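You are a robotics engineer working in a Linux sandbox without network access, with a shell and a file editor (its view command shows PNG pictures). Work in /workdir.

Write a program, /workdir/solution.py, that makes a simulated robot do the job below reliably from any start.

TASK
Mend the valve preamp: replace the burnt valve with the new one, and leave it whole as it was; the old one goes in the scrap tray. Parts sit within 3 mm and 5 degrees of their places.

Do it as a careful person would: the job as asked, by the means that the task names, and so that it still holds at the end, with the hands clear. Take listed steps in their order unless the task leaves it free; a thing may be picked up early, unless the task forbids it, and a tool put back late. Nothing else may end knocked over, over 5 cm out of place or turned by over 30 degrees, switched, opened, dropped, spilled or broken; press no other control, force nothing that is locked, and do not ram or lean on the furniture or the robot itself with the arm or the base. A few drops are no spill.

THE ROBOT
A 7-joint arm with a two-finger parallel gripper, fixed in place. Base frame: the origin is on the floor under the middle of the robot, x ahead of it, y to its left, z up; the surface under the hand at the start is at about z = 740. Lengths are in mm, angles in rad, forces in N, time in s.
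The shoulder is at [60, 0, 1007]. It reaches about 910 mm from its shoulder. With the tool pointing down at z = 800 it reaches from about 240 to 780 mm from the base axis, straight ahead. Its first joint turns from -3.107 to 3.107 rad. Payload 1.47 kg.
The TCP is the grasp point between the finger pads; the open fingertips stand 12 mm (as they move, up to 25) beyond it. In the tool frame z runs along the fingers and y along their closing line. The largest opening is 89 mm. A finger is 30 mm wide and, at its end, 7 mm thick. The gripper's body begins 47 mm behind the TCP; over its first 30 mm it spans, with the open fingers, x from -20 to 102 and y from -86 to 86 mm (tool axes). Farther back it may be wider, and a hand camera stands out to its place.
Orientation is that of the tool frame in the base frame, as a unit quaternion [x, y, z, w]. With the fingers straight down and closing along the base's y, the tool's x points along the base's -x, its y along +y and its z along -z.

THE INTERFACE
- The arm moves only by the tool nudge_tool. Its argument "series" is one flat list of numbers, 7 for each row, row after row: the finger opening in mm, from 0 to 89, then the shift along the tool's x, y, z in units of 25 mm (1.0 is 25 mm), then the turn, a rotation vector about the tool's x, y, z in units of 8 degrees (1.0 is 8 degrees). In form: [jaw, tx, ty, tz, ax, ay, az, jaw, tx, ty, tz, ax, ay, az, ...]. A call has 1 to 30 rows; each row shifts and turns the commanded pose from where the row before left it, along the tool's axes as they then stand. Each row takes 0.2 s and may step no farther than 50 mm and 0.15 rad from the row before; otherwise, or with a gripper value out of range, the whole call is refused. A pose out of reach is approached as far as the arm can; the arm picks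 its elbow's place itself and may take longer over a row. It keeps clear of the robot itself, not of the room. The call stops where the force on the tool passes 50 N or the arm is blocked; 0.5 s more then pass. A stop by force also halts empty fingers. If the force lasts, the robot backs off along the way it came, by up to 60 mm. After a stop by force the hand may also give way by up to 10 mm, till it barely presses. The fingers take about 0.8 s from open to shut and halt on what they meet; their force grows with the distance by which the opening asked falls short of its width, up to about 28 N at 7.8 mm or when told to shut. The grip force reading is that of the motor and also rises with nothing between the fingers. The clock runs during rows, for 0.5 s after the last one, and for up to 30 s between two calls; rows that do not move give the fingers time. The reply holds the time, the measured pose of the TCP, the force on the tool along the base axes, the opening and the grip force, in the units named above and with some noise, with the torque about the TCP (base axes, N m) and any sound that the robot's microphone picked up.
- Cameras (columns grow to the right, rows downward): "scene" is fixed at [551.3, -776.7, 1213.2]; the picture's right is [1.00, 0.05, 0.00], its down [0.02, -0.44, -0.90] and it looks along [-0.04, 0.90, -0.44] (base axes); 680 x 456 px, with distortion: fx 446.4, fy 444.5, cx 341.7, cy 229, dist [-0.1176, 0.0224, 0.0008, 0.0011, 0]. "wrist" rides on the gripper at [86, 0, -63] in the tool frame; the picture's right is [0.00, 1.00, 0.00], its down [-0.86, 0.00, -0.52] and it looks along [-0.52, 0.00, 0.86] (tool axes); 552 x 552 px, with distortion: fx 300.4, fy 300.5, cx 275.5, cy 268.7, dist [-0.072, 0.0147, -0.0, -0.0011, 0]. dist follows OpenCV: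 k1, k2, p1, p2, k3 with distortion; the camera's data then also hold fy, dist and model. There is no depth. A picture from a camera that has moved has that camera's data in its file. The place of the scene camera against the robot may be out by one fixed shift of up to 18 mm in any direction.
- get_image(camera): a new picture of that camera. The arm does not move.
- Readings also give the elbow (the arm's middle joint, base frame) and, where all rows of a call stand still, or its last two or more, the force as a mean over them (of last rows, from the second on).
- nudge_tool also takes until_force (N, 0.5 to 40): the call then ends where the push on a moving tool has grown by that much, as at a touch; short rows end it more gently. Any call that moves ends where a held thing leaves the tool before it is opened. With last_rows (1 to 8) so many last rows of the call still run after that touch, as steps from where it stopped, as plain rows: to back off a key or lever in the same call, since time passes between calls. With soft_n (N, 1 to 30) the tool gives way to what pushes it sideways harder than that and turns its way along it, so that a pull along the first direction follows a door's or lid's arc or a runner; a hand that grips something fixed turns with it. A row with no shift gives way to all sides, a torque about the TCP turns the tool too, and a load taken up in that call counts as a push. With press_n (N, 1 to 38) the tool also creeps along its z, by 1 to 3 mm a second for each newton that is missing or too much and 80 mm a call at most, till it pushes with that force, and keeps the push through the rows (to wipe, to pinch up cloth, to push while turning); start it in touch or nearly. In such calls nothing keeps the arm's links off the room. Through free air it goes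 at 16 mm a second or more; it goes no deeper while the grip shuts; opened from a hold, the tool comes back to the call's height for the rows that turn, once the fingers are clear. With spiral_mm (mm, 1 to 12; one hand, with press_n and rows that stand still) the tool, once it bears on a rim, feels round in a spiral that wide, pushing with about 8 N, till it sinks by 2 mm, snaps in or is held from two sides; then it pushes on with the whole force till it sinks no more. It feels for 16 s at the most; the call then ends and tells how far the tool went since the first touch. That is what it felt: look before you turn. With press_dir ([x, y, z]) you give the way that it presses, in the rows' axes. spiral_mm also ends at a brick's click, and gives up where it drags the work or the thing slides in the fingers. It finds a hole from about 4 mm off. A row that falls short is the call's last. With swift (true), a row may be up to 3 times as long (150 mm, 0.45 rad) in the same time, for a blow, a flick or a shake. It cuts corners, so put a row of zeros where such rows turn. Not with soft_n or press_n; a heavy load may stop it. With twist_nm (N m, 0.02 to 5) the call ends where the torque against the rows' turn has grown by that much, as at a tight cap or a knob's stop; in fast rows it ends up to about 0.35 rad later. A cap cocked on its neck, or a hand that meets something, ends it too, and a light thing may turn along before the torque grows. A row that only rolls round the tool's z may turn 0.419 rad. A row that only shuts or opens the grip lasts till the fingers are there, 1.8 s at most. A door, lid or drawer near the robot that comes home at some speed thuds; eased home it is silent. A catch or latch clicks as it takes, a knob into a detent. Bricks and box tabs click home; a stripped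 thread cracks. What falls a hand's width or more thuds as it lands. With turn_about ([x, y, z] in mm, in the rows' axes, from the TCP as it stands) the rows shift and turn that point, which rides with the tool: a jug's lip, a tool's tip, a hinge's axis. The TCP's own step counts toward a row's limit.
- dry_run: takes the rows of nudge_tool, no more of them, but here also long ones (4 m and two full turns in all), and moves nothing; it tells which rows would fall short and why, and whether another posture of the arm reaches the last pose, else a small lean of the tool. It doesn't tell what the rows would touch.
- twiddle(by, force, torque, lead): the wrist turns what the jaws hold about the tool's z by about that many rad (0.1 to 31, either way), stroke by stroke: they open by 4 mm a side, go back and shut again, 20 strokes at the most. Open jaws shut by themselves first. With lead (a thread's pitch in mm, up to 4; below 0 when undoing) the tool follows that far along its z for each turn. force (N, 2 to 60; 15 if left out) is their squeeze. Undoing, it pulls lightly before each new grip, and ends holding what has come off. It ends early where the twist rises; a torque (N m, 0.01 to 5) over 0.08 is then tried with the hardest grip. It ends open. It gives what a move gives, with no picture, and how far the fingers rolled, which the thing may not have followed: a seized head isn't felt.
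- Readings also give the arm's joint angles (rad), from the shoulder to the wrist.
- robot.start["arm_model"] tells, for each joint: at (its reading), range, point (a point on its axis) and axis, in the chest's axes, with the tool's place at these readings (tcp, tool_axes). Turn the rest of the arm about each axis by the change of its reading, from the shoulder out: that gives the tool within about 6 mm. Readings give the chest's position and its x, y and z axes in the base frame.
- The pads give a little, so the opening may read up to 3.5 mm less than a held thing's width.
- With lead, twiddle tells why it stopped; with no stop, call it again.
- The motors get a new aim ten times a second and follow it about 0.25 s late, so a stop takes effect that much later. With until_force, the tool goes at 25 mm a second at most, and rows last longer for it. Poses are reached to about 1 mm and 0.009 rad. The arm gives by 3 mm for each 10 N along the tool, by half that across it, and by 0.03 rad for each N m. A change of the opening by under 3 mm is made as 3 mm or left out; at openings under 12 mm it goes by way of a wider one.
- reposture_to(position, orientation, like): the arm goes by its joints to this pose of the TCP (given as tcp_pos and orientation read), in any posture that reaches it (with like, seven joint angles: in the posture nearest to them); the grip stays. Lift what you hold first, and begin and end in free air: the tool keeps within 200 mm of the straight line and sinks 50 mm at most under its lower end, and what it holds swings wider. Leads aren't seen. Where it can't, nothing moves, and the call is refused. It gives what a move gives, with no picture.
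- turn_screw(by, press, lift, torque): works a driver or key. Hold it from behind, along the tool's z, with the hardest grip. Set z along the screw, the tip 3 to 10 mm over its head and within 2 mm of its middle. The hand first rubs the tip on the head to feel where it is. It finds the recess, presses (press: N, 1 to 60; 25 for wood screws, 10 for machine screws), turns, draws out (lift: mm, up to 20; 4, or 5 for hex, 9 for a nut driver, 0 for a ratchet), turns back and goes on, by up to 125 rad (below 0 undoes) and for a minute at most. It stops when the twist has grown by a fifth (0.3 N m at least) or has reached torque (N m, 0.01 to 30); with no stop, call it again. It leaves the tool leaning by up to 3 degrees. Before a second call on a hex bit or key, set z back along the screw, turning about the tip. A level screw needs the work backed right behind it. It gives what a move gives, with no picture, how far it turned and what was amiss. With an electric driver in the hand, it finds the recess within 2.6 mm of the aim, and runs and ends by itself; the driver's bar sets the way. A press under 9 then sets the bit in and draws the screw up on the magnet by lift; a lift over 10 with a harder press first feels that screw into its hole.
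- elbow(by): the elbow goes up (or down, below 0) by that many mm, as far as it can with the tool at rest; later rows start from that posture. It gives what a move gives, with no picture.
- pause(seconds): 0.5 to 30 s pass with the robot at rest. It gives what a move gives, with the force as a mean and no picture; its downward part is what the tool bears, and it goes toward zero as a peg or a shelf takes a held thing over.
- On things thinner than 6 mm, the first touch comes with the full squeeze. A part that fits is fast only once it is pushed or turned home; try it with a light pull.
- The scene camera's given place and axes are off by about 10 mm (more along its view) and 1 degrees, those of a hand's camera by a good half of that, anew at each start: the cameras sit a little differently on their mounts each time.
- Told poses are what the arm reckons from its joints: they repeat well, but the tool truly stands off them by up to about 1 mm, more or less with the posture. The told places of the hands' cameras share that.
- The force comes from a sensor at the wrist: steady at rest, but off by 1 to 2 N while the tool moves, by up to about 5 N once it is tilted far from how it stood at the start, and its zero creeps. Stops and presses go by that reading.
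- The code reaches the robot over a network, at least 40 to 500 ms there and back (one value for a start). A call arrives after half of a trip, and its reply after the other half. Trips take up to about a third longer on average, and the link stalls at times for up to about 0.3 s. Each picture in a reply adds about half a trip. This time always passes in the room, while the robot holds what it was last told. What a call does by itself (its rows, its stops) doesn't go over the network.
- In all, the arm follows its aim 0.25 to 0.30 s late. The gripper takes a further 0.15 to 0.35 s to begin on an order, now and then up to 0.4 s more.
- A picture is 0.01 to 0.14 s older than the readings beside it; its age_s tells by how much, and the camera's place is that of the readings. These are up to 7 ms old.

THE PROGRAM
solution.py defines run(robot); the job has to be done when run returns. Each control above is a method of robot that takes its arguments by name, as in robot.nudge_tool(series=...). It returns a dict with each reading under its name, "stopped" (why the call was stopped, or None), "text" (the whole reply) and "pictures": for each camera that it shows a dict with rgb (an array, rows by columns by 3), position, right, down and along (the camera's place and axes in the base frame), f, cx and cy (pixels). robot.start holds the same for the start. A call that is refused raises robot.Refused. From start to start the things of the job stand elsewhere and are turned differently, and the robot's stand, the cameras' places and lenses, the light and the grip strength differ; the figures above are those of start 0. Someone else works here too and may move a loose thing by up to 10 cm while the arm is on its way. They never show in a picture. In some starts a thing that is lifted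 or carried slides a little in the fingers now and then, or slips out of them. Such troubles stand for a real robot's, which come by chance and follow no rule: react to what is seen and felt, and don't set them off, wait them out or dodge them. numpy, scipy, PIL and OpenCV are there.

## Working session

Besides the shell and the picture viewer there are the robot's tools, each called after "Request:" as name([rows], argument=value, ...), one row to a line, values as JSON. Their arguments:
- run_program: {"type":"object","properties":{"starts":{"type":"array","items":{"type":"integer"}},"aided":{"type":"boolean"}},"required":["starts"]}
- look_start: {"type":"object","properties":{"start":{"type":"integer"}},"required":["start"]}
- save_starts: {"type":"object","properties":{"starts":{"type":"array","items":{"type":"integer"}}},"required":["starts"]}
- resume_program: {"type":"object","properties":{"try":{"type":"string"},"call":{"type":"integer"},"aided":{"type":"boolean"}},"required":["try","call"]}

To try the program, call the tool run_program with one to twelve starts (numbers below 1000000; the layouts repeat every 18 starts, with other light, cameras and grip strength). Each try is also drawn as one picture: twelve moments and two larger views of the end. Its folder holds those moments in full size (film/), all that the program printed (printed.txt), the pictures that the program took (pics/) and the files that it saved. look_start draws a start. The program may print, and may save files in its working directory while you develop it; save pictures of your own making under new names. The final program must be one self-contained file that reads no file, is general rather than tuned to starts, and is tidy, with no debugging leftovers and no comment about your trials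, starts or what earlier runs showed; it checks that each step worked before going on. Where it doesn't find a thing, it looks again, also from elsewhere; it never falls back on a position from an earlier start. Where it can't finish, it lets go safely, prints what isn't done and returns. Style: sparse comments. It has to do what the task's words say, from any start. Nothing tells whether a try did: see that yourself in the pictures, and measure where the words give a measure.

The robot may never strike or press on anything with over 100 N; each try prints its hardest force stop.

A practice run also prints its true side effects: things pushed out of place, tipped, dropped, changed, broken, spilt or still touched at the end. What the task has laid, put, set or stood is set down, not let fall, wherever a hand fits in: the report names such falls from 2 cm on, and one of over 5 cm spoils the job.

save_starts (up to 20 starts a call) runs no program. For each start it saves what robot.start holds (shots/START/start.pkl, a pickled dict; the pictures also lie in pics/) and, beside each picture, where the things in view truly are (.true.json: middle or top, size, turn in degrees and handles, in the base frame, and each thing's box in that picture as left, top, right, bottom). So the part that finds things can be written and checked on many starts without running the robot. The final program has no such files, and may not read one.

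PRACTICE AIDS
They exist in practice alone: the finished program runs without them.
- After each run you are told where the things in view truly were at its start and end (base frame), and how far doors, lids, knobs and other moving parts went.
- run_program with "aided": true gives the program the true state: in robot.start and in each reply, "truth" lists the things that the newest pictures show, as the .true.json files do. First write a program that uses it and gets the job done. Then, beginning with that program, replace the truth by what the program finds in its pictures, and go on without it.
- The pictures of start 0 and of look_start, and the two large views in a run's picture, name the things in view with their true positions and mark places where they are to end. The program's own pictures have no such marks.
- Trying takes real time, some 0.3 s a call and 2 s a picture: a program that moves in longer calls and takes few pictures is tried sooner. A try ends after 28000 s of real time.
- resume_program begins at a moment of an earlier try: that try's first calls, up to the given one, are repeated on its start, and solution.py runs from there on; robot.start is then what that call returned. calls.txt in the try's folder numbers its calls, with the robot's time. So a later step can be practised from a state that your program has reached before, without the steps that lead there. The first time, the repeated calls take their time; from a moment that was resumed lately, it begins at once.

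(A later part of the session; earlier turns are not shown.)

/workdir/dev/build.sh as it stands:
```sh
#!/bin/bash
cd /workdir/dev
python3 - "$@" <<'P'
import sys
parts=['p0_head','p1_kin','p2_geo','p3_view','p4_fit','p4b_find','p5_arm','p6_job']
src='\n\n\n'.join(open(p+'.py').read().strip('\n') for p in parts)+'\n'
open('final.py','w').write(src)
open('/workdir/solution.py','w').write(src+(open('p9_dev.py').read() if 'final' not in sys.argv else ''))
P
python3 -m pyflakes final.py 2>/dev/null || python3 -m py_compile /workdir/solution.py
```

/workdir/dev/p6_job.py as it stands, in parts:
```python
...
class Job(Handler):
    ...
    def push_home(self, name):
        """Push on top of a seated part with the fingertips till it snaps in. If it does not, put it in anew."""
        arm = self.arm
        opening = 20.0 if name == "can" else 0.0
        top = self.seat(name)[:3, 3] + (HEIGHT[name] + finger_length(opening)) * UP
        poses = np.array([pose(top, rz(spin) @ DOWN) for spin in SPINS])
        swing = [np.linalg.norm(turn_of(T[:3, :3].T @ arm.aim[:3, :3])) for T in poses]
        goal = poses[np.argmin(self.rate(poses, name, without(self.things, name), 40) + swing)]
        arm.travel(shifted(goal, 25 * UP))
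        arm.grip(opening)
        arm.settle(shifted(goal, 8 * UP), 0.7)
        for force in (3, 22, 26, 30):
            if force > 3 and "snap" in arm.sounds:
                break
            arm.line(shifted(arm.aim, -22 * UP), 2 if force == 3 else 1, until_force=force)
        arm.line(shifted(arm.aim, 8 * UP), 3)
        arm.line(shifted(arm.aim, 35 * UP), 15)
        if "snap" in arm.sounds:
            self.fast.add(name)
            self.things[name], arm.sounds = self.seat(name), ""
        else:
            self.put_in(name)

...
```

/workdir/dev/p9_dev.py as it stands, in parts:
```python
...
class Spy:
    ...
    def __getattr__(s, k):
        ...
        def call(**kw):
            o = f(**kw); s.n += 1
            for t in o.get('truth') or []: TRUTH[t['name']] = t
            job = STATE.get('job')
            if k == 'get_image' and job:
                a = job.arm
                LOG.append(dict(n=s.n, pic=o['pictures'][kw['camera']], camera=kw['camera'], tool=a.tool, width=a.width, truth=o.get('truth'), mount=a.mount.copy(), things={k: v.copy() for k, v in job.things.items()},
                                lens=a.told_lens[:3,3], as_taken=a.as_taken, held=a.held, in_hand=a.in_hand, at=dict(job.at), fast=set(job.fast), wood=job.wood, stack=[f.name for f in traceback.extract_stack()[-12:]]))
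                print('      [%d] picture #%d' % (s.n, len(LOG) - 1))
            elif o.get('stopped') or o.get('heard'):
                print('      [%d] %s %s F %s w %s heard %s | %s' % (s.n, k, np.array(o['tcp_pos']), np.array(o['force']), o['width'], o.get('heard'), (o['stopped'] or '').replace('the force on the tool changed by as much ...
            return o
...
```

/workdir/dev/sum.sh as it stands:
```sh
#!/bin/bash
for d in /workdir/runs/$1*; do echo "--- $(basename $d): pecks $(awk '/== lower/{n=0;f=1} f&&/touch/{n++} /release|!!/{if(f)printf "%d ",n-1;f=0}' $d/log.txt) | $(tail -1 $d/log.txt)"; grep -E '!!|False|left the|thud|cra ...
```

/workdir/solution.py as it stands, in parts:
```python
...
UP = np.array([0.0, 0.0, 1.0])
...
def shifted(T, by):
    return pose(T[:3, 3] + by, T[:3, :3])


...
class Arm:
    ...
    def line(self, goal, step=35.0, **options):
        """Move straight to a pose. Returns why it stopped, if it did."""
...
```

```bash
cd /workdir; python3 - <<'P'
p='dev/p6_job.py'; s=open(p).read()
old=s[s.index("        for force in (3, 22, 26, 30):"):s.index("        arm.line(shifted(arm.aim, 35 * UP), 15)\n        if \"snap\"")]
new='''        touched, rest = arm.line(shifted(arm.aim, -22 * UP), 2, until_force=3), arm.force
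        for _ in range(16):
            if not touched or "snap" in arm.sounds or np.linalg.norm(arm.force - rest) > 31:
                break
            # The arm yields sideways under load, which would cock the part.
            arm.line(shifted(arm.aim, (goal - arm.tool)[:3, 3] * [1, 1, 0] - 2.5 * UP))
        arm.line(shifted(goal, 8 * UP), 4)
'''
s=s.replace(old,new); open(p,'w').write(s)
p='dev/p9_dev.py'; s=open(p).read()
s=s.replace("elif o.get('stopped') or o.get('heard'):","elif o.get('stopped') or o.get('heard') or (traceback.extract_stack()[-3].name == 'push_home' and np.linalg.norm(o['force']) > 9):")
open(p,'w').write(s)
P
sed -n 592,617p dev/p6_job.py; dev/build.sh; grep -c "def run" solution.py
```

```text
    def push_home(self, name):
        """Push on top of a seated part with the fingertips till it snaps in. If it does not, put it in anew."""
        arm = self.arm
        opening = 20.0 if name == "can" else 0.0
        top = self.seat(name)[:3, 3] + (HEIGHT[name] + finger_length(opening)) * UP
        poses = np.array([pose(top, rz(spin) @ DOWN) for spin in SPINS])
        swing = [np.linalg.norm(turn_of(T[:3, :3].T @ arm.aim[:3, :3])) for T in poses]
        goal = poses[np.argmin(self.rate(poses, name, without(self.things, name), 40) + swing)]
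        arm.travel(shifted(goal, 25 * UP))
        arm.grip(opening)
        arm.settle(shifted(goal, 8 * UP), 0.7)
        touched, rest = arm.line(shifted(arm.aim, -22 * UP), 2, until_force=3), arm.force
        for _ in range(16):
            if not touched or "snap" in arm.sounds or np.linalg.norm(arm.force - rest) > 31:
                break
            # The arm yields sideways under load, which would cock the part.
            arm.line(shifted(arm.aim, (goal - arm.tool)[:3, 3] * [1, 1, 0] - 2.5 * UP))
        arm.line(shifted(goal, 8 * UP), 4)
        arm.line(shifted(arm.aim, 35 * UP), 15)
        if "snap" in arm.sounds:
            self.fast.add(name)
            self.things[name], arm.sounds = self.seat(name), ""
        else:
            self.put_in(name)

    def next_step(self):
2
```

Request:
run_program(starts=[217,228,229,230,231,232,233,235], aided=true)

```text
start 217: the program ran to its end; ended at 716 s after 404 calls; force stops 0; side effects: none; picture: runs/031_start217/film.png
truly, at the start (base frame, mm): valve preamp middle [396.0, 313.0, 792.0], turned -37.0 degrees; new valve middle [478.0, 116.0, 755.0], turned 38.0 degrees; shield can middle [349.0, 333.0, 843.0], turned -37.0 degrees; guard cage middle [349.0, 333.0, 855.0], turned -37.0 degrees; scrap tray top [471.0, -36.0, 744.0], turned -97.0 degrees; valve holder middle [590.0, 370.0, 751.0], turned -90.0 degrees
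truly, at the end (base frame, mm): valve preamp middle [396.0, 313.0, 792.0], turned -37.0 degrees; shield can middle [349.0, 333.0, 843.0], turned -47.0 degrees; guard cage middle [349.0, 333.0, 855.0], turned -37.0 degrees; burnt valve middle [471.0, -37.0, 759.0], turned 7.0 degrees; scrap tray top [471.0, -37.0, 744.0], turned -97.0 degrees; valve holder middle [590.0, 370.0, 751.0], turned -90.0 degrees
END t=715 calls 404 pics 52 cpu 82

start 228: the program ran to its end; ended at 523 s after 346 calls; force stops 0; side effects: none; picture: runs/031_start228/film.png
truly, at the start (base frame, mm): valve preamp middle [210.0, 522.0, 792.0], turned -57.0 degrees; new valve middle [132.0, 757.0, 756.0], turned -35.0 degrees; shield can middle [172.0, 558.0, 843.0], turned -57.0 degrees; guard cage middle [172.0, 558.0, 855.0], turned -57.0 degrees; scrap tray top [429.0, 386.0, 744.0], turned -60.0 degrees; scrap tray middle [429.0, 386.0, 752.0], turned -60.0 degrees
truly, at the end (base frame, mm): valve preamp middle [210.0, 522.0, 792.0], turned -57.0 degrees; shield can middle [172.0, 558.0, 843.0], turned -57.0 degrees; guard cage middle [172.0, 558.0, 855.0], turned -57.0 degrees; burnt valve middle [432.0, 387.0, 759.0], turned -161.0 degrees; scrap tray top [429.0, 386.0, 744.0], turned -60.0 degrees; valve holder middle [226.0, 750.0, 751.0], turned -45.0 degrees; scrap tray middle [429.0, 386.0, 752.0], turned -60.0 degrees
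END t=522 calls 346 pics 42 cpu 51

start 229: the program ran to its end; ended at 460 s after 326 calls; force stops 0; side effects: none; picture: runs/031_start229/film.png
truly, at the start (base frame, mm): valve preamp middle [364.0, 324.0, 792.0], turned -20.0 degrees; new valve middle [193.0, 505.0, 755.0], turned 34.0 degrees; shield can middle [313.0, 329.0, 843.0], turned -20.0 degrees; guard cage middle [313.0, 329.0, 855.0], turned -20.0 degrees; scrap tray top [701.0, 420.0, 744.0], turned -56.0 degrees
truly, at the end (base frame, mm): valve preamp middle [364.0, 324.0, 792.0], turned -20.0 degrees; shield can middle [313.0, 329.0, 843.0], turned -20.0 degrees; guard cage middle [313.0, 329.0, 855.0], turned -19.0 degrees; burnt valve middle [697.0, 426.0, 759.0], turned -61.0 degrees; scrap tray top [701.0, 420.0, 744.0], turned -56.0 degrees
END t=460 calls 326 pics 41 cpu 61

start 230: the program ran to its end; ended at 521 s after 351 calls; force stops 0; side effects: none; picture: runs/031_start230/film.png
truly, at the start (base frame, mm): valve preamp middle [497.0, 275.0, 792.0], turned -37.0 degrees; new valve middle [343.0, 386.0, 755.0], turned 137.0 degrees; shield can middle [450.0, 296.0, 843.0], turned -37.0 degrees; guard cage middle [450.0, 296.0, 855.0], turned -37.0 degrees; scrap tray top [730.0, 343.0, 744.0], turned -41.0 degrees
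truly, at the end (base frame, mm): valve preamp middle [497.0, 275.0, 792.0], turned -37.0 degrees; shield can middle [450.0, 296.0, 843.0], turned -48.0 degrees; guard cage middle [450.0, 296.0, 855.0], turned -37.0 degrees; burnt valve middle [730.0, 345.0, 759.0], turned -130.0 degrees; scrap tray top [730.0, 343.0, 744.0], turned -41.0 degrees; scrap tray middle [730.0, 343.0, 752.0], turned -41.0 degrees
END t=521 calls 351 pics 42 cpu 60

start 231: the program ran to its end; ended at 2318 s after 1535 calls; force stops 0; side effects: none; picture: runs/031_start231/film.png
truly, at the start (base frame, mm): valve preamp middle [196.0, 579.0, 792.0], turned -42.0 degrees; new valve middle [278.0, 712.0, 755.0], turned -111.0 degrees; shield can middle [151.0, 604.0, 843.0], turned -42.0 degrees; guard cage middle [151.0, 604.0, 855.0], turned -42.0 degrees; scrap tray top [383.0, 405.0, 744.0], turned -29.0 degrees
truly, at the end (base frame, mm): valve preamp middle [196.0, 580.0, 792.0], turned -42.0 degrees; new valve middle [892.0, 674.0, 755.0], turned 65.0 degrees; shield can middle [80.0, 500.0, 783.0], turned -42.0 degrees; guard cage middle [507.0, 161.0, 780.0], turned -49.0 degrees; burnt valve middle [388.0, 406.0, 759.0], turned -130.0 degrees; scrap tray top [383.0, 405.0, 744.0], turned -29.0 degrees; scrap tray middle [383.0, 405.0, 752.0], turned -29.0 degrees
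Not done: the new valve is not in its place; the can is not in its place; the cage is not in its place (the new valve is not in sight).
END t=2318 calls 1535 pics 102 cpu 209

start 232: the program ran to its end; ended at 567 s after 338 calls; force stops 0; side effects: none; picture: runs/031_start232/film.png
truly, at the start (base frame, mm): valve preamp middle [537.0, 168.0, 792.0], turned -84.0 degrees; new valve middle [729.0, 84.0, 755.0], turned 155.0 degrees; shield can middle [520.0, 217.0, 843.0], turned -84.0 degrees; guard cage middle [520.0, 217.0, 855.0], turned -84.0 degrees; scrap tray top [562.0, -61.0, 744.0], turned -168.0 degrees; scrap tray middle [562.0, -61.0, 752.0], turned -168.0 degrees
truly, at the end (base frame, mm): valve preamp middle [537.0, 168.0, 792.0], turned -84.0 degrees; shield can middle [520.0, 217.0, 843.0], turned -84.0 degrees; guard cage middle [520.0, 217.0, 855.0], turned -84.0 degrees; burnt valve middle [563.0, -62.0, 759.0], turned 6.0 degrees; scrap tray top [562.0, -61.0, 744.0], turned -168.0 degrees; valve holder middle [690.0, 170.0, 751.0], turned -90.0 degrees; scrap tray middle [562.0, -61.0, 752.0], turned -168.0 degrees
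END t=567 calls 338 pics 42 cpu 61

start 233: the program ran to its end; ended at 441 s after 307 calls; force stops 0; side effects: none; picture: runs/031_start233/film.png
truly, at the start (base frame, mm): valve preamp middle [501.0, -2.0, 792.0], turned -95.0 degrees; new valve middle [662.0, 240.0, 755.0], turned -173.0 degrees; shield can middle [494.0, 49.0, 843.0], turned -95.0 degrees; guard cage middle [494.0, 49.0, 855.0], turned -95.0 degrees; scrap tray top [738.0, 22.0, 744.0], turned -113.0 degrees
truly, at the end (base frame, mm): valve preamp middle [501.0, -2.0, 792.0], turned -95.0 degrees; shield can middle [494.0, 49.0, 843.0], turned -99.0 degrees; guard cage middle [494.0, 49.0, 855.0], turned -95.0 degrees; burnt valve middle [741.0, 20.0, 759.0], turned 146.0 degrees; scrap tray top [738.0, 22.0, 744.0], turned -113.0 degrees; scrap tray middle [738.0, 22.0, 752.0], turned -113.0 degrees
END t=441 calls 307 pics 39 cpu 55

start 235: the program ran to its end; ended at 552 s after 392 calls; force stops 0; side effects: none; picture: runs/031_start235/film.png
truly, at the start (base frame, mm): valve preamp middle [396.0, 313.0, 792.0], turned -37.0 degrees; new valve middle [478.0, 116.0, 755.0], turned 38.0 degrees; shield can middle [349.0, 333.0, 843.0], turned -37.0 degrees; guard cage middle [349.0, 333.0, 855.0], turned -37.0 degrees; scrap tray top [471.0, -36.0, 744.0], turned -97.0 degrees; scrap tray middle [471.0, -36.0, 752.0], turned -97.0 degrees
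truly, at the end (base frame, mm): valve preamp middle [396.0, 313.0, 792.0], turned -37.0 degrees; shield can middle [349.0, 333.0, 843.0], turned -43.0 degrees; guard cage middle [349.0, 333.0, 855.0], turned -37.0 degrees; burnt valve middle [479.0, -37.0, 759.0], turned 163.0 degrees; scrap tray top [471.0, -36.0, 744.0], turned -97.0 degrees; valve holder middle [591.0, 369.0, 751.0], turned -90.0 degrees
END t=552 calls 392 pics 51 cpu 70
```

```bash
cd /workdir; dev/sum.sh 031 130 8; grep -v "picture #" runs/031_start231/log.txt | cut -c1-190 | sed -n 1,75p
```

```text
--- 031_start217: pecks 1 0 0 0 1 1 0 0  | END t=715 calls 404 pics 52 cpu 82
      [315] nudge_tool [616.9  83.6 915.2] F [0.5 1.1 0. ] w 0.0 heard None | stopped in row 3: the held thing left the tool; th
   !! pick(cage): the cage has left the hand
      [338] reposture_to [ 444.6  299.6 1075.3] F [-4.5  6.8  7. ] w 0.0 heard None | the held thing left the tool; the commanded 
--- 031_start228: pecks 0 2 0 0 0 1 0 0  | END t=522 calls 346 pics 42 cpu 51
--- 031_start229: pecks 0 1 0 0 0 1 0 0  | END t=460 calls 326 pics 41 cpu 61
--- 031_start230: pecks 0 1 0 0 0 1 1 0  | END t=521 calls 351 pics 42 cpu 60
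--- 031_start231: pecks 0 1 -1 0 0 1 1 1 1 2 1 1 1 -1 -1 -1 -1  | END t=2318 calls 1535 pics 102 cpu 209
      [119] nudge_tool [576.3 219.3 894.9] F [-0.5  0.1  0. ] w 0.0 heard None | stopped in row 6: the held thing left the tool; t
   !! lower(): the cage has left the hand
   !! lower(): the new valve does not go down
   confirm(holder) False share 0.34 moved [0. 0. 0.] -0.0 [0.1s]
   !! lower(): the new valve does not go down
   confirm(holder) False share 0.28 moved [0. 0. 0.] -0.0 [0.1s]
   !! lower(): the new valve does not go down
   confirm(holder) False share 0.35 moved [0. 0. 0.] -0.0 [0.1s]
--- 031_start232: pecks 0 1 0 0 0 1 0 0  | END t=567 calls 338 pics 42 cpu 61
--- 031_start233: pecks 1 0 0 0 1 0 0  | END t=441 calls 307 pics 39 cpu 55
--- 031_start235: pecks 1 0 0 0 1 1 3 0  | END t=552 calls 392 pics 51 cpu 70
   confirm(cage) False share 0.17 moved [0. 0. 0.] 0.0 [0.2s]
   !! pick(cage): the cage was not where it had been
== survey() t=0 call 0
   calibrate() share 0.88 mount [ -5.7  -1.5 -14.4] [-0.1 -0.1  0.3] preamp [151.7 604.5 740. ] yaw -42.5 tilt 0.0 | truth [151.0, 604.0, 855.0] yaw -42.0 tilt 0 [1.3s]
   search(leaflet) 0.70 0.95 [526.3 728.4] -63 [3.7s]
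   search(tray) 1.00 0.75 [386.9 404.1] 154 | truth [383.0, 405.0, 752.0] yaw -29.0 tilt 0 [1.6s]
   search(holder) 1.00 1.00 [261.7 796.4] 21 | truth [261.0, 796.0, 751.0] yaw -69.0 tilt 0 [2.0s]
== hunt(new valve) t=49 call 27
   best_rest(new valve) starts 14 share 0.84 [303.2 701.8 756.6] yaw 157.8 tilt 93.0 middle [279.2 711.7 755.3] | truth [278.0, 712.0, 755.0] yaw -111.0 tilt 94 [1.1s]
   best_rest(new valve) starts 5 share 0.83 [303.2 701.8 756.7] yaw 157.7 tilt 93.3 middle [279.2 711.7 755.2] | truth [278.0, 712.0, 755.0] yaw -111.0 tilt 94 [0.4s]
== stand_up(new valve) t=79 call 37
   !! plan(new valve,holder): the hand cannot take the new valve to the holder
== lay_handy(new valve) t=79 call 37
   plan(new valve,table) tilt 110 spin -10 target [586.4 209.6 756.4] yaw 54.6 tilt 91.7 [0.8s]
== pick(new valve) t=79 call 37
   confirm(new valve) True share 0.74 moved [-0.7  0.1 -0.2] 0.1 [0.1s]
   plan(new valve,table) tilt 110 spin -10 target [586.4 209.6 756.4] yaw 54.6 tilt 91.7 [0.1s]
   follow() best 0.75 (first 0.71) moved [ 0.5 -0.3 -0. ] rot [-0.1 -0.2  0. ] middle [568.5 228.4 801.3] | truth [569.0, 229.0, 801.0] yaw -135.0 tilt 92 [0.7s]
== lower() t=109 call 51
      [60] nudge_tool [563.1 233.2 774. ] F [ 0.  -0.2  0.7] w 28.9 heard None | stopped in row 8: touch; the commanded pose now li
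   confirm(new valve) True share 0.65 moved [-2.  -2.1 -0.2] -0.8 [0.1s]
   release(table) new valve [584.4 207.5 756.2] yaw 53.8 tilt 91.7 [0.2s]
== stand_up(new valve) t=130 call 64
   plan(new valve,holder) tilt 45 spin -12 target [261.7 796.4 762.5] yaw -45.0 tilt 0.0 [0.2s]
== pick(new valve) t=130 call 64
   confirm(new valve) True share 0.78 moved [-0.1  0.3 -0.3] 0.3 [0.1s]
   plan(new valve,holder) tilt 45 spin -12 target [261.7 796.4 762.5] yaw -45.0 tilt 0.0 [0.1s]
   follow() best 0.86 (first 0.76) moved [-0.7  0.  -0.4] rot [-0.3 -1.5  0. ] middle [260.6 797.3 829.7] | truth [261.0, 796.0, 830.0] yaw -157.0 tilt 2 [0.6s]
   confirm(holder) True share 1.00 moved [-0.2 -0.5 -0.3] -0.1 [0.0s]
== lower() t=160 call 82
      [84] nudge_tool [260.7 770.3 825.1] F [0.5 0.2 0.8] w 28.5 heard None | stopped in row 13: touch; the commanded pose now l
   follow() best 0.91 (first 0.91) moved [0.2 0.1 0. ] rot [-0.  -0.1 -0. ] middle [261.7 795.5 807.2] | truth [262.0, 794.0, 807.0] yaw -157.0 tilt 1 [0.0s]
   gauge() best 0.91 (first 0.91) moved [0.2 0.1 0.2] rot [-0.  -0.1 -0. ] middle [261.7 795.5 807.2] | truth [262.0, 794.0, 807.0] yaw -157.0 tilt 1 [0.1s]
      [94] nudge_tool [273.7 778.5 811.5] F [ 0.2 -0.1  1.4] w 28.5 heard None | stopped in row 13: touch; the commanded pose now l
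   confirm(new valve) True share 0.86 moved [ 1.  -0.3 -0.8] -0.0 [0.0s]
   release(holder) new valve [262.6 795.6 761.4] yaw -45.1 tilt 0.0 [0.0s]
== park(cage) t=186 call 98
   plan(cage,table) tilt -0 spin 165 target [576. 220. 740.] yaw -42.5 tilt 0.0 [3.8s]
== pick(cage) t=186 call 98
   confirm(preamp) True share 0.88 moved [-0.  -0.1  0. ] -0.1 [0.0s]
      [108] nudge_tool [151.8 604.3 939. ] F [-0.1  0.3 -1.7] w 26.1 heard pop | 
   plan(cage,table) tilt -0 spin 165 target [576. 220. 740.] yaw -42.5 tilt 0.0 [0.1s]
   follow() best 0.97 (first 0.97) moved [0.3 0.  0.1] rot [-0.  -0.2 -3.1] middle [576.2 220.7 846.4] | truth [576.0, 221.0, 846.0] yaw -46.0 tilt 0 [0.0s]
== lower() t=218 call 113
      [119] nudge_tool [576.3 219.3 894.9] F [-0.5  0.1  0. ] w 0.0 heard None | stopped in row 6: the held thing left the tool; th
   !! lower(): the cage has left the hand
   !! park(cage): the cage has left the hand
== recover(cage) t=227 call 119
== locate(cage) t=232 call 121
   best_rest(cage) starts 21 share 0.62 [548.2 201.8 776.4] yaw 45.4 tilt 87.7 middle [503.7 160.1 778.9] | truth [507.0, 161.0, 780.0] yaw -49.0 tilt 90 [1.7s]
   best_rest(cage) starts 5 share 0.71 [552.9 201.  779.1] yaw 56.1 tilt 88.6 middle [506.9 160.9 780.6] | truth [507.0, 161.0, 780.0] yaw -49.0 tilt 90 [0.5s]
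== park(can) t=249 call 130
   plan(can,table) tilt -0 spin 0 target [ 80. 500. 740.] yaw -42.5 tilt 0.0 [6.6s]
== pick(can) t=249 call 130
   confirm(preamp) True share 0.89 moved [ 0.1 -0.   0. ] -0.0 [0.1s]
      [140] nudge_tool [151.9 604.5 891.7] F [-0.2 -0.2  0. ] w 41.0 heard pop | 
   plan(can,table) tilt -0 spin 0 target [ 80. 500. 740.] yaw -42.5 tilt 0.0 [0.1s]
   follow() best 0.98 (first 0.98) moved [-0.2 -0.  -0. ] rot [ 0.  0. -0.] middle [ 79.8 499.6 828.2] | truth [80.0, 500.0, 828.0] yaw -42.0 tilt 0 [0.0s]
== lower() t=286 call 145
      [152] nudge_tool [ 80.3 500.2 815.6] F [-0.2 -0.2  0.8] w 41.0 heard None | stopped in row 7: touch; the commanded pose now li
   confirm(can) True share 0.96 moved [ 0.5 -0.  -0.2] 0.0 [0.0s]
   release(table) can [ 80.5 500.  739.8] yaw -42.5 tilt 0.0 [0.1s]
== scrap(old valve) t=303 call 156
   plan(old valve,tray) tilt 45 spin -165 target [363.5 415.5 760.4] yaw -122.3 tilt 91.7 [0.9s]
== pick(old valve) t=303 call 156
   confirm(preamp) True share 0.85 moved [1.7 0.9 0.1] -0.1 [0.1s]
      [168] nudge_tool [138.  613.7 881.2] F [-0.2  0.2 -0.3] w 28.5 heard pop | 
   plan(old valve,tray) tilt 45 spin -165 target [363.5 415.5 760.4] yaw -122.4 tilt 91.7 [0.1s]
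   follow() best 0.87 (first 0.87) moved [ 0.4  0.6 -0.4] rot [ 0.1 -0.1  0. ] middle [386.9 404.6 803.8] | truth [387.0, 404.0, 805.0] yaw -120.0 tilt 91 [0.0s]
   confirm(tray) True share 1.00 moved [-1.9 -0.6 -0.2] -2.3 [0.0s]
== lower() t=338 call 175
      [184] nudge_tool [406.7 391.9 775.5] F [0.  0.1 1.3] w 28.1 heard None | stopped in row 8: touch; the commanded pose now li
   confirm(old valve) True share 0.84 moved [ 3.4  3.1 -0.2] -1.9 [0.0s]
   release(tray) old valve [365.4 418.9 760. ] yaw -126.6 tilt 91.7 [0.1s]
== find_stripe(new valve) t=358 call 188
   confirm(holder) True share 1.00 moved [0.1 0.2 0.1] -0.0 [0.0s]
   confirm(new valve) True share 0.93 moved [ 1.  -0.1 -0. ] -0.0 [0.0s]
```

```bash
cd /workdir; grep -v "picture #" runs/031_start231/log.txt | cut -c1-175 | sed -n 76,175p
```

```text
   stripe 1.6 contrast 0.30
   confirm(holder) True share 1.00 moved [-0.3  0.1  0. ] 0.1 [0.0s]
   confirm(new valve) True share 0.91 moved [-0.7  0.3 -0.2] -0.0 [0.0s]
   stripe 35.3 contrast 0.06
   plan(new valve,holder) tilt 36 spin -45 target [261.4 796.2 762.4] yaw -15.0 tilt 0.0 [0.2s]
== pick(new valve) t=375 call 196
   confirm(holder) True share 1.00 moved [ 0.3 -0.1  0.1] -0.0 [0.0s]
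   plan(new valve,holder) tilt 36 spin -45 target [261.7 796.1 762.4] yaw -15.0 tilt 0.0 [0.0s]
   follow() best 0.88 (first 0.74) moved [-2.2  2.2 -0.7] rot [0. 0. 0.] middle [260.3 797.8 829.3] | truth [262.0, 795.0, 831.0] yaw -127.0 tilt 0 [0.7s]
   confirm(holder) True share 1.00 moved [-0. -0.  0.] -0.0 [0.0s]
== lower() t=398 call 211
      [213] nudge_tool [256.3 775.1 825.8] F [-0.2  0.2  1.1] w 28.1 heard None | stopped in row 13: touch; the commanded pose now l
   follow() best 0.88 (first 0.75) moved [-0.7  0.4 -0.5] rot [-0.9 -0.9  0. ] middle [260.3 797.1 807.5] | truth [261.0, 795.0, 807.0] yaw -127.0 tilt 0 [0.8s]
   gauge() best 0.88 (first 0.75) moved [ 1.6 -1.8  1.3] rot [-1. -1. -0.] middle [260.3 797.1 807.5] | truth [261.0, 795.0, 807.0] yaw -127.0 tilt 0 [0.9s]
      [223] nudge_tool [269.  785.1 812.1] F [-0.3 -0.1  1.1] w 28.1 heard None | stopped in row 14: touch; the commanded pose now l
   confirm(new valve) True share 0.87 moved [ 1.1 -0.4 -0.5] 0.0 [0.0s]
   release(holder) new valve [262.8 795.6 762. ] yaw -15.0 tilt 0.0 [0.1s]
== find_stripe(new valve) t=424 call 227
   confirm(holder) True share 1.00 moved [-0.1 -0.1 -0.1] -0.1 [0.0s]
   confirm(new valve) True share 0.90 moved [ 0.2  0.4 -0.3] 0.0 [0.0s]
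   stripe 35.8 contrast 0.08
   confirm(holder) True share 1.00 moved [0.4 0.1 0. ] 0.1 [0.0s]
   confirm(new valve) True share 0.92 moved [-0.2  0.2 -0.1] -0.0 [0.0s]
   stripe -41.4 contrast 0.00
   confirm(holder) True share 1.00 moved [-0.3 -0.2  0. ] -0.1 [0.0s]
   confirm(new valve) True share 0.95 moved [ 1.2 -0.1 -0.2] 0.0 [0.0s]
   stripe -31.0 contrast 0.18
   plan(new valve,holder) tilt 36 spin -75 target [261.5 795.9 762.4] yaw 14.9 tilt 0.0 [0.2s]
== pick(new valve) t=444 call 238
   confirm(holder) True share 1.00 moved [0.1 0.1 0.1] 0.1 [0.0s]
   plan(new valve,holder) tilt 36 spin -75 target [261.6 796.  762.5] yaw 14.9 tilt 0.0 [0.0s]
   follow() best 0.85 (first 0.75) moved [-0.2  0.8  0. ] rot [-0.9 -0.2  0. ] middle [260.7 796.9 830.1] | truth [261.0, 795.0, 831.0] yaw -97.0 tilt 0 [0.7s]
   confirm(holder) True share 1.00 moved [ 0.7 -0.1 -0.2] -0.0 [0.0s]
== lower() t=472 call 253
      [255] nudge_tool [255.8 776.6 824.9] F [-0.1  0.2  0.5] w 28.5 heard None | stopped in row 12: touch; the commanded pose now l
   follow() best 0.89 (first 0.71) moved [-0.  -0.  -0.8] rot [-1.  -0.3  0. ] middle [261.2 796.5 806.4] | truth [262.0, 795.0, 807.0] yaw -97.0 tilt 1 [0.7s]
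   gauge() best 0.89 (first 0.71) moved [-0.  -0.   0.1] rot [-1.  -0.3  0. ] middle [261.2 796.5 806.4] | truth [262.0, 795.0, 807.0] yaw -97.0 tilt 1 [0.7s]
      [265] nudge_tool [269.6 783.9 811.8] F [-0.1 -0.2  1.2] w 28.5 heard None | stopped in row 13: touch; the commanded pose now l
   confirm(new valve) True share 0.87 moved [ 0.9 -1.3 -0.6] 0.0 [0.0s]
   release(holder) new valve [263.2 794.7 761.7] yaw 14.9 tilt 0.0 [0.1s]
== find_stripe(new valve) t=498 call 269
   confirm(holder) True share 1.00 moved [ 0.2 -0.4  0.1] -0.1 [0.0s]
   confirm(new valve) True share 0.91 moved [-0.3  1.  -0.3] 0.0 [0.0s]
   stripe -73.8 contrast -0.00
   confirm(holder) True share 1.00 moved [ 0.3 -0.2  0. ] 0.0 [0.0s]
   confirm(new valve) True share 0.93 moved [ 0.6 -0.1 -0. ] -0.0 [0.0s]
   stripe -109.5 contrast 0.42
   plan(new valve,holder) tilt 36 spin -105 target [262.8 795.3 762.4] yaw 44.8 tilt 0.0 [0.2s]
== pick(new valve) t=514 call 277
   confirm(holder) True share 1.00 moved [-0.5 -0.3  0.1] 0.1 [0.0s]
   plan(new valve,holder) tilt 36 spin -105 target [262.3 795.  762.5] yaw 44.8 tilt 0.0 [0.1s]
   follow() best 0.78 (first 0.73) moved [0.6 0.2 0.5] rot [ 0. -0. -0.] middle [262.6 794.7 830.3] | truth [261.0, 796.0, 829.0] yaw -68.0 tilt 2 [0.8s]
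   confirm(holder) True share 1.00 moved [ 0.4 -0.2 -0.4] -0.0 [0.0s]
== lower() t=543 call 292
      [294] nudge_tool [255.1 776.3 827.1] F [0.2 0.2 1.2] w 28.1 heard None | stopped in row 11: touch; the commanded pose now l
   follow() best 0.84 (first 0.48) moved [ 2.1  5.6 -0. ] rot [-0.1 -0.  -0. ] middle [260.2 800.1 807.6] | truth [260.0, 800.0, 807.0] yaw -68.0 tilt 2 [0.8s]
   gauge() best 0.84 (first 0.48) moved [ 1.5  5.4 -1.5] rot [-0.1  0.  -0. ] middle [260.2 800.1 807.6] | truth [260.0, 800.0, 807.0] yaw -68.0 tilt 2 [0.8s]
      [303] nudge_tool [271.9 778.5 814.2] F [-0.1 -0.1  1.3] w 28.1 heard None | stopped in row 14: touch; the commanded pose now l
   confirm(new valve) True share 0.88 moved [ 1.  -0.3 -0.4] -0.0 [0.0s]
   release(holder) new valve [263.6 794.5 761.8] yaw 44.8 tilt 0.1 [0.1s]
== find_stripe(new valve) t=568 call 307
   confirm(holder) True share 1.00 moved [-0.1  0.4 -0. ] 0.1 [0.0s]
   confirm(new valve) True share 0.92 moved [-0.1 -0.2 -0.4] -0.0 [0.0s]
   stripe -58.7 contrast 0.00
   confirm(holder) True share 1.00 moved [-0.1  0.1  0.3] -0.1 [0.0s]
   confirm(new valve) True share 0.92 moved [ 0.   0.2 -0. ] -0.0 [0.0s]
   stripe -52.4 contrast 0.02
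   plan(new valve,holder) tilt 36 spin -135 target [262.5 795.4 762.4] yaw 74.8 tilt 0.0 [0.2s]
== pick(new valve) t=577 call 314
   confirm(holder) True share 1.00 moved [-0.1 -0.4  0.1] -0.0 [0.0s]
   plan(new valve,holder) tilt 36 spin -135 target [262.3 794.9 762.5] yaw 74.8 tilt 0.0 [0.0s]
   follow() best 0.84 (first 0.75) moved [ 2.1  2.1 -1.1] rot [-0.1  0.1 -0. ] middle [261.2 797.7 828.6] | truth [263.0, 795.0, 830.0] yaw -38.0 tilt 0 [0.7s]
   confirm(holder) True share 1.00 moved [ 0.3  0.2 -0.4] 0.0 [0.0s]
== lower() t=600 call 329
      [331] nudge_tool [257.1 775.1 825.4] F [0.2 0.2 0.7] w 28.1 heard None | stopped in row 13: touch; the commanded pose now l
   follow() best 0.77 (first 0.68) moved [ 0.5  0.4 -0.3] rot [-0.3  0.3 -0. ] middle [261.8 795.7 806.7] | truth [262.0, 795.0, 807.0] yaw -38.0 tilt 0 [0.7s]
   gauge() best 0.77 (first 0.68) moved [-1.7 -1.7  1.4] rot [-0.2  0.2 -0. ] middle [261.8 795.7 806.7] | truth [262.0, 795.0, 807.0] yaw -38.0 tilt 0 [0.8s]
      [341] nudge_tool [268.5 785.1 811.8] F [-0.4  0.   1.3] w 28.1 heard None | stopped in row 14: touch; the commanded pose now l
   confirm(new valve) True share 0.94 moved [ 0.3 -0.1 -0.4] 0.0 [0.0s]
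   release(holder) new valve [263.  795.  761.7] yaw 74.8 tilt 3.5 [0.0s]
== find_stripe(new valve) t=626 call 345
   confirm(holder) True share 1.00 moved [ 0.1  0.4 -0.2] -0.2 [0.0s]
   confirm(new valve) True share 0.95 moved [-0.3  0.1 -0. ] 0.0 [0.0s]
   stripe -107.8 contrast 0.38
   confirm(holder) True share 1.00 moved [ 0.8  0.5 -0.1] 0.1 [0.0s]
   confirm(new valve) True share 0.88 moved [1.2 0.9 0.3] 0.0 [0.0s]
   stripe -109.8 contrast 1.85
== put_in(new valve) t=642 call 353
   plan(new valve,preamp) tilt 36 spin -30 target [153.4 605.3 815.1] yaw -42.6 tilt 0.0 [0.1s]
== pick(new valve) t=642 call 353
   confirm(holder) True share 0.62 moved [0.2 2.1 0. ] -0.9 [0.1s]
   plan(new valve,preamp) tilt 36 spin -33 target [153.4 605.3 815.1] yaw -42.6 tilt 0.0 [0.0s]
   follow() best 0.70 (first 0.40) moved [-12.    5.8   9.8] rot [12.6 21.1  0. ] middle [153.9 605.8 887.9] | truth [155.0, 602.0, 884.0] yaw -44.0 tilt 0 [4.1s]
   confirm(preamp) True share 0.86 moved [-1.8 -1.2  0.2] 0.1 [0.0s]
== lower() t=678 call 374
      [376] nudge_tool [133.6 592.6 868.5] F [-0.5  0.1 -0.3] w 29.6 heard None | stopped in row 15: touch; the commanded pose now l
   follow() best 0.58 (first 0.58) moved [-0.1 -0.1  0. ] rot [-0. -0.  0.] middle [153.  603.6 854.6] | truth [155.0, 599.0, 852.0] yaw -42.0 tilt 26 [0.7s]
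   gauge() best 0.58 (first 0.58) moved [-0.1 -0.1  0.5] rot [-0. -0.  0.] middle [153.  603.6 854.6] | truth [155.0, 599.0, 852.0] yaw -42.0 tilt 26 [0.7s]
      [730] nudge_tool [154.1 593.6 868. ] F [ 0.  -4.   3.6] w 28.9 heard None | stopped in row 5: touch; the commanded pose now li
   follow() best 0.54 (first 0.33) moved [13.4 -6.4 -0.1] rot [-12.6 -21.1  -0. ] middle [152.8 599.1 850.9] | truth [153.0, 598.0, 849.0] yaw -40.0 tilt 34 [3.6s]
```

```bash
cd /workdir; cat runs/031_start231/log.txt | cut -c1-175 | awk '/put_in\(new valve\) t=642/{f=1} f' | sed -n 1,110p; sed -n 374,392p runs/031_start231/calls.txt | cut -c1-150; cat dev/rl.py | head -40
```

```text
== put_in(new valve) t=642 call 353
   plan(new valve,preamp) tilt 36 spin -30 target [153.4 605.3 815.1] yaw -42.6 tilt 0.0 [0.1s]
== pick(new valve) t=642 call 353
      [358] picture #57
   confirm(holder) True share 0.62 moved [0.2 2.1 0. ] -0.9 [0.1s]
   plan(new valve,preamp) tilt 36 spin -33 target [153.4 605.3 815.1] yaw -42.6 tilt 0.0 [0.0s]
      [374] picture #58
   follow() best 0.70 (first 0.40) moved [-12.    5.8   9.8] rot [12.6 21.1  0. ] middle [153.9 605.8 887.9] | truth [155.0, 602.0, 884.0] yaw -44.0 tilt 0 [4.1s]
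   confirm(preamp) True share 0.86 moved [-1.8 -1.2  0.2] 0.1 [0.0s]
== lower() t=678 call 374
      [376] nudge_tool [133.6 592.6 868.5] F [-0.5  0.1 -0.3] w 29.6 heard None | stopped in row 15: touch; the commanded pose now l
      [380] picture #59
   follow() best 0.58 (first 0.58) moved [-0.1 -0.1  0. ] rot [-0. -0.  0.] middle [153.  603.6 854.6] | truth [155.0, 599.0, 852.0] yaw -42.0 tilt 26 [0.7s]
   gauge() best 0.58 (first 0.58) moved [-0.1 -0.1  0.5] rot [-0. -0.  0.] middle [153.  603.6 854.6] | truth [155.0, 599.0, 852.0] yaw -42.0 tilt 26 [0.7s]
      [730] nudge_tool [154.1 593.6 868. ] F [ 0.  -4.   3.6] w 28.9 heard None | stopped in row 5: touch; the commanded pose now li
      [733] picture #60
   follow() best 0.54 (first 0.33) moved [13.4 -6.4 -0.1] rot [-12.6 -21.1  -0. ] middle [152.8 599.1 850.9] | truth [153.0, 598.0, 849.0] yaw -40.0 tilt 34 [3.6s]
      [751] nudge_tool [156.6 591.6 873.2] F [-0.2 -0.2  1.3] w 28.9 heard None | stopped in row 2: touch; the commanded pose now li
   !! lower(): the new valve does not go down
   !! put_in(new valve): the new valve does not go down
== recover(new valve) t=1142 call 751
== put_in(new valve) t=1145 call 752
   plan(new valve,preamp) tilt 36 spin -33 target [151.6 604.1 815.3] yaw -42.5 tilt 0.0 [0.1s]
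      [755] picture #61
   follow() best 0.67 (first 0.36) moved [-3.3  1.6 -3.3] rot [-0.1 -0.2 -0. ] middle [151.8 606.3 871.9] | truth [152.0, 604.0, 871.0] yaw -44.0 tilt 24 [4.0s]
   confirm(preamp) True share 0.86 moved [-0.2 -0.2 -0.2] 0.0 [0.0s]
== lower() t=1148 call 755
      [757] nudge_tool [138.9 583.1 872.3] F [-0.6  0.1  0.6] w 28.9 heard None | stopped in row 10: touch; the commanded pose now l
      [761] picture #62
   follow() best 0.58 (first 0.40) moved [-5.4  2.4 -0.2] rot [-0.3 -0.5  0. ] middle [151.2 607.5 852. ] | truth [153.0, 603.0, 853.0] yaw -44.0 tilt 24 [3.7s]
   gauge() best 0.58 (first 0.40) moved [-2.4  0.9 -1.7] rot [-0.2 -0.3  0. ] middle [151.2 607.5 852. ] | truth [153.0, 603.0, 853.0] yaw -44.0 tilt 24 [3.7s]
      [767] nudge_tool [159.8 585.8 873. ] F [-0.6 -0.1  0.7] w 28.9 heard None | stopped in row 6: touch; the commanded pose now li
   !! lower(): the new valve does not go down
   !! put_in(new valve): the new valve does not go down
== recover(new valve) t=1173 call 767
== set_aside(new valve) t=1177 call 768
== stand_up(new valve) t=1177 call 768
   plan(new valve,holder) tilt 37 spin -33 target [263.8 798.1 761.9] yaw -45.0 tilt 0.0 [0.1s]
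      [772] picture #63
   follow() best 0.68 (first 0.45) moved [-13.4   6.5  -4.4] rot [0.2 0.4 0. ] middle [262.4 808.6 816.2] | truth [267.0, 792.0, 822.0] yaw -49.0 tilt 19 [4.2s]
   confirm(holder) False share 0.34 moved [0. 0. 0.] -0.0 [0.1s]
== relocate(holder) t=1182 call 772
      [775] picture #64
   search(holder) 1.00 1.00 [266.4 796.8] 21 | truth [265.0, 797.0, 751.0] yaw -69.0 tilt 0 [0.2s]
== lower() t=1193 call 776
      [778] nudge_tool [270.4 753.3 821. ] F [-0.1  0.1  0.8] w 28.1 heard None | stopped in row 14: touch; the commanded pose now l
      [782] picture #65
   follow() best 0.61 (first 0.54) moved [-0.2 -0.1  0.1] rot [0.  0.1 0. ] middle [275.3 790.7 794. ] | truth [280.0, 775.0, 799.0] yaw -47.0 tilt 19 [4.8s]
   gauge() best 0.61 (first 0.54) moved [-0.2 -0.1 -0. ] rot [0.  0.1 0. ] middle [275.3 790.7 794. ] | truth [280.0, 775.0, 799.0] yaw -47.0 tilt 19 [4.8s]
      [788] nudge_tool [285.5 759.1 820.7] F [-0.4 -0.2  1.4] w 28.1 heard None | stopped in row 2: touch; the commanded pose now li
   !! lower(): the new valve does not go down
   !! stand_up(new valve): the new valve does not go down
   !! set_aside(new valve): the new valve does not go down
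   !! recover(new valve): the new valve does not go down
== recover(new valve) t=1215 call 788
== set_aside(new valve) t=1218 call 789
== stand_up(new valve) t=1218 call 789
   plan(new valve,holder) tilt 36 spin -33 target [266.4 796.8 762.5] yaw -30.0 tilt 0.0 [0.1s]
      [793] picture #66
   follow() best 0.64 (first 0.58) moved [16.3 -7.5  6.2] rot [ 0.  0. -0.] middle [278.5 781.  832.9] | truth [279.0, 780.0, 832.0] yaw -34.0 tilt 20 [3.6s]
   confirm(holder) False share 0.28 moved [0. 0. 0.] -0.0 [0.1s]
== relocate(holder) t=1223 call 793
      [796] picture #67
   search(holder) 1.00 1.00 [266.5 796.7] 21 | truth [265.0, 797.0, 751.0] yaw -69.0 tilt 0 [0.2s]
== lower() t=1233 call 797
      [799] nudge_tool [271.8 774.  822.4] F [-0.3  0.   0.6] w 28.1 heard None | stopped in row 17: touch; the commanded pose now l
      [803] picture #68
   follow() best 0.60 (first 0.50) moved [-0.2 -0.1  0.1] rot [0. 0. 0.] middle [276.3 795.5 790.1] | truth [274.0, 798.0, 800.0] yaw -34.0 tilt 18 [4.4s]
   gauge() best 0.60 (first 0.50) moved [  2.5  -1.4 -10.4] rot [0.1 0.1 0. ] middle [276.3 795.5 790.1] | truth [274.0, 798.0, 800.0] yaw -34.0 tilt 18 [4.4s]
      [809] nudge_tool [285.6 780.7 821.9] F [-0.8 -0.2  1. ] w 28.1 heard None | stopped in row 3: touch; the commanded pose now li
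   !! lower(): the new valve does not go down
   !! stand_up(new valve): the new valve does not go down
   !! set_aside(new valve): the new valve does not go down
   !! recover(new valve): the new valve does not go down
== recover(new valve) t=1256 call 809
== set_aside(new valve) t=1259 call 810
== stand_up(new valve) t=1259 call 810
   plan(new valve,holder) tilt 36 spin -33 target [266.5 796.7 762.5] yaw -45.0 tilt 0.0 [0.1s]
      [814] picture #69
   follow() best 0.63 (first 0.41) moved [ 1.1 -0.4 10.5] rot [-2.6 -4.3 -0. ] middle [268.  796.5 837.3] | truth [267.0, 799.0, 836.0] yaw -49.0 tilt 20 [4.2s]
   confirm(holder) False share 0.35 moved [0. 0. 0.] -0.0 [0.1s]
== relocate(holder) t=1264 call 814
      [817] picture #70
   search(holder) 1.00 1.00 [266.6 796.4] 21 | truth [266.0, 797.0, 751.0] yaw -69.0 tilt 0 [0.2s]
== lower() t=1274 call 818
   !! gauge(): nothing bears the new valve
   !! lower(): nothing bears the new valve
   !! stand_up(new valve): nothing bears the new valve
   !! set_aside(new valve): nothing bears the new valve
   !! recover(new valve): nothing bears the new valve
== recover(new valve) t=1280 call 820
== set_aside(new valve) t=1283 call 821
== stand_up(new valve) t=1283 call 821
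   plan(new valve,holder) tilt 41 spin -33 target [266.6 796.4 762.5] yaw -30.0 tilt 0.0 [0.1s]
      [825] picture #71
   follow() best 0.62 (first 0.62) moved [ 0.1  0.  -0.1] rot [ 0.  0. -0.] middle [268.6 795.2 826.9] | truth [267.0, 797.0, 825.0] yaw -35.0 tilt 14 [0.6s]
   confirm(holder) False share 0.00 moved [0. 0. 0.] 0.0 [0.0s]
== relocate(holder) t=1287 call 825
      [828] picture #72
   search(holder) 1.00 1.00 [266.8 796.7] 21 | truth [266.0, 797.0, 751.0] yaw -69.0 tilt 0 [0.2s]
== lower() t=1296 call 830
   !! gauge(): nothing bears the new valve
   !! lower(): nothing bears the new valve
   !! stand_up(new valve): nothing bears the new valve
   !! set_aside(new valve): nothing bears the new valve
   !! recover(new valve): nothing bears the new valve
== recover(new valve) t=1304 call 833
== set_aside(new valve) t=1306 call 834
== stand_up(new valve) t=1306 call 834
   plan(new valve,holder) tilt 41 spin -33 target [266.8 796.7 762.5] yaw -30.0 tilt 0.0 [0.1s]
374 678.3 s get_image
375 684.6 s nudge_tool
376 688.4 s nudge_tool
377 689.6 s nudge_tool
378 691.2 s nudge_tool
379 692.6 s pause
380 693.1 s get_image
381 695.1 s nudge_tool
382 696.3 s nudge_tool
383 697.5 s nudge_tool
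384 698.7 s nudge_tool
385 699.9 s nudge_tool
386 701.1 s nudge_tool
387 702.3 s nudge_tool
388 703.5 s nudge_tool
389 704.7 s nudge_tool
390 705.9 s nudge_tool
391 707.1 s nudge_tool
392 708.4 s nudge_tool
"""tools for logs of real runs"""
import sys,glob,pickle,importlib
sys.path.insert(0,'/workdir/dev')
import numpy as np, cv2
np.set_printoptions(precision=2,suppress=True,linewidth=200)
import final as C
def load(run):
    f=glob.glob(('/workdir/runs/%s*/log.pkl'%run).replace('/*',''))[0]
    return pickle.load(open(f,'rb'))
def view(e):
    v=C.View(e['pic'],e['tool'] if e['camera']=='wrist' else None,e['width'])
    if e['camera']=='wrist':
        v.mount=e['mount']
        if 'lens' in e: v.told[:3,3]=C.carry(e['tool'],e['lens'])
    return v
def overlay(v,parts,things={},centre=None,half=120,sc=2,colour=(0,255,0),im=None):
    if im is None: im=cv2.resize(v.rgb[...,::-1].astype(np.uint8),None,fx=sc,fy=sc,interpolation=cv2.INTER_CUBIC)
    around={**things,**{n:T for n,T in parts.items() if n in C.SOLIDS}}
    for n,T in parts.items():
        rows=C.visible_outline(v,n,T,around)
        for u in v.pixels(C.carry(T,rows[:,:3])):
            cv2.circle(im,tuple(np.round(((u+0.5)*sc-0.5)*16).astype(int)),16,colour,-1,cv2.LINE_AA,4)
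    if centre is not None:
        c=np.clip(v.pixels(np.array(centre,float)),half,v.size-half).astype(int)
        im=im[int((c[1]-half)*sc):int((c[1]+half)*sc),int((c[0]-half)*sc):int((c[0]+half)*sc)]
    return im
def sheet(ims,cols,out='/workdir/m.png'):
    h=max(i.shape[0] for i in ims); w=max(i.shape[1] for i in ims)
    ims=[cv2.copyMakeBorder(i,0,h-i.shape[0],0,w-i.shape[1],0) for i in ims]
    while len(ims)%cols: ims.append(np.zeros_like(ims[0]))
    cv2.imwrite(out,np.vstack([np.hstack(ims[i:i+cols]) for i in range(0,len(ims),cols)]))
def show(L,idx,cols=3,sc=1):
    ims=[]
    for i in idx:
        e=L[i]; v=view(e); parts=dict(e['things'])
        if e['held']: parts[e['held']]=e['tool']@e['in_hand']
        im=overlay(v,parts,sc=sc); cv2.putText(im,'%d %s'%(i,' '.join(s for s in e['stack'] if s not in('g','call','picture','run','<lambda>','work','look'))[-50:]),(4,16),0,0.5,(255,255,255),1); ims.append(im)
    sheet(ims,cols)
if __name__=='__main__':
    L=load(sys.argv[1]); idx=[int(a) for a in sys.argv[4:]] or range(len(L))
```

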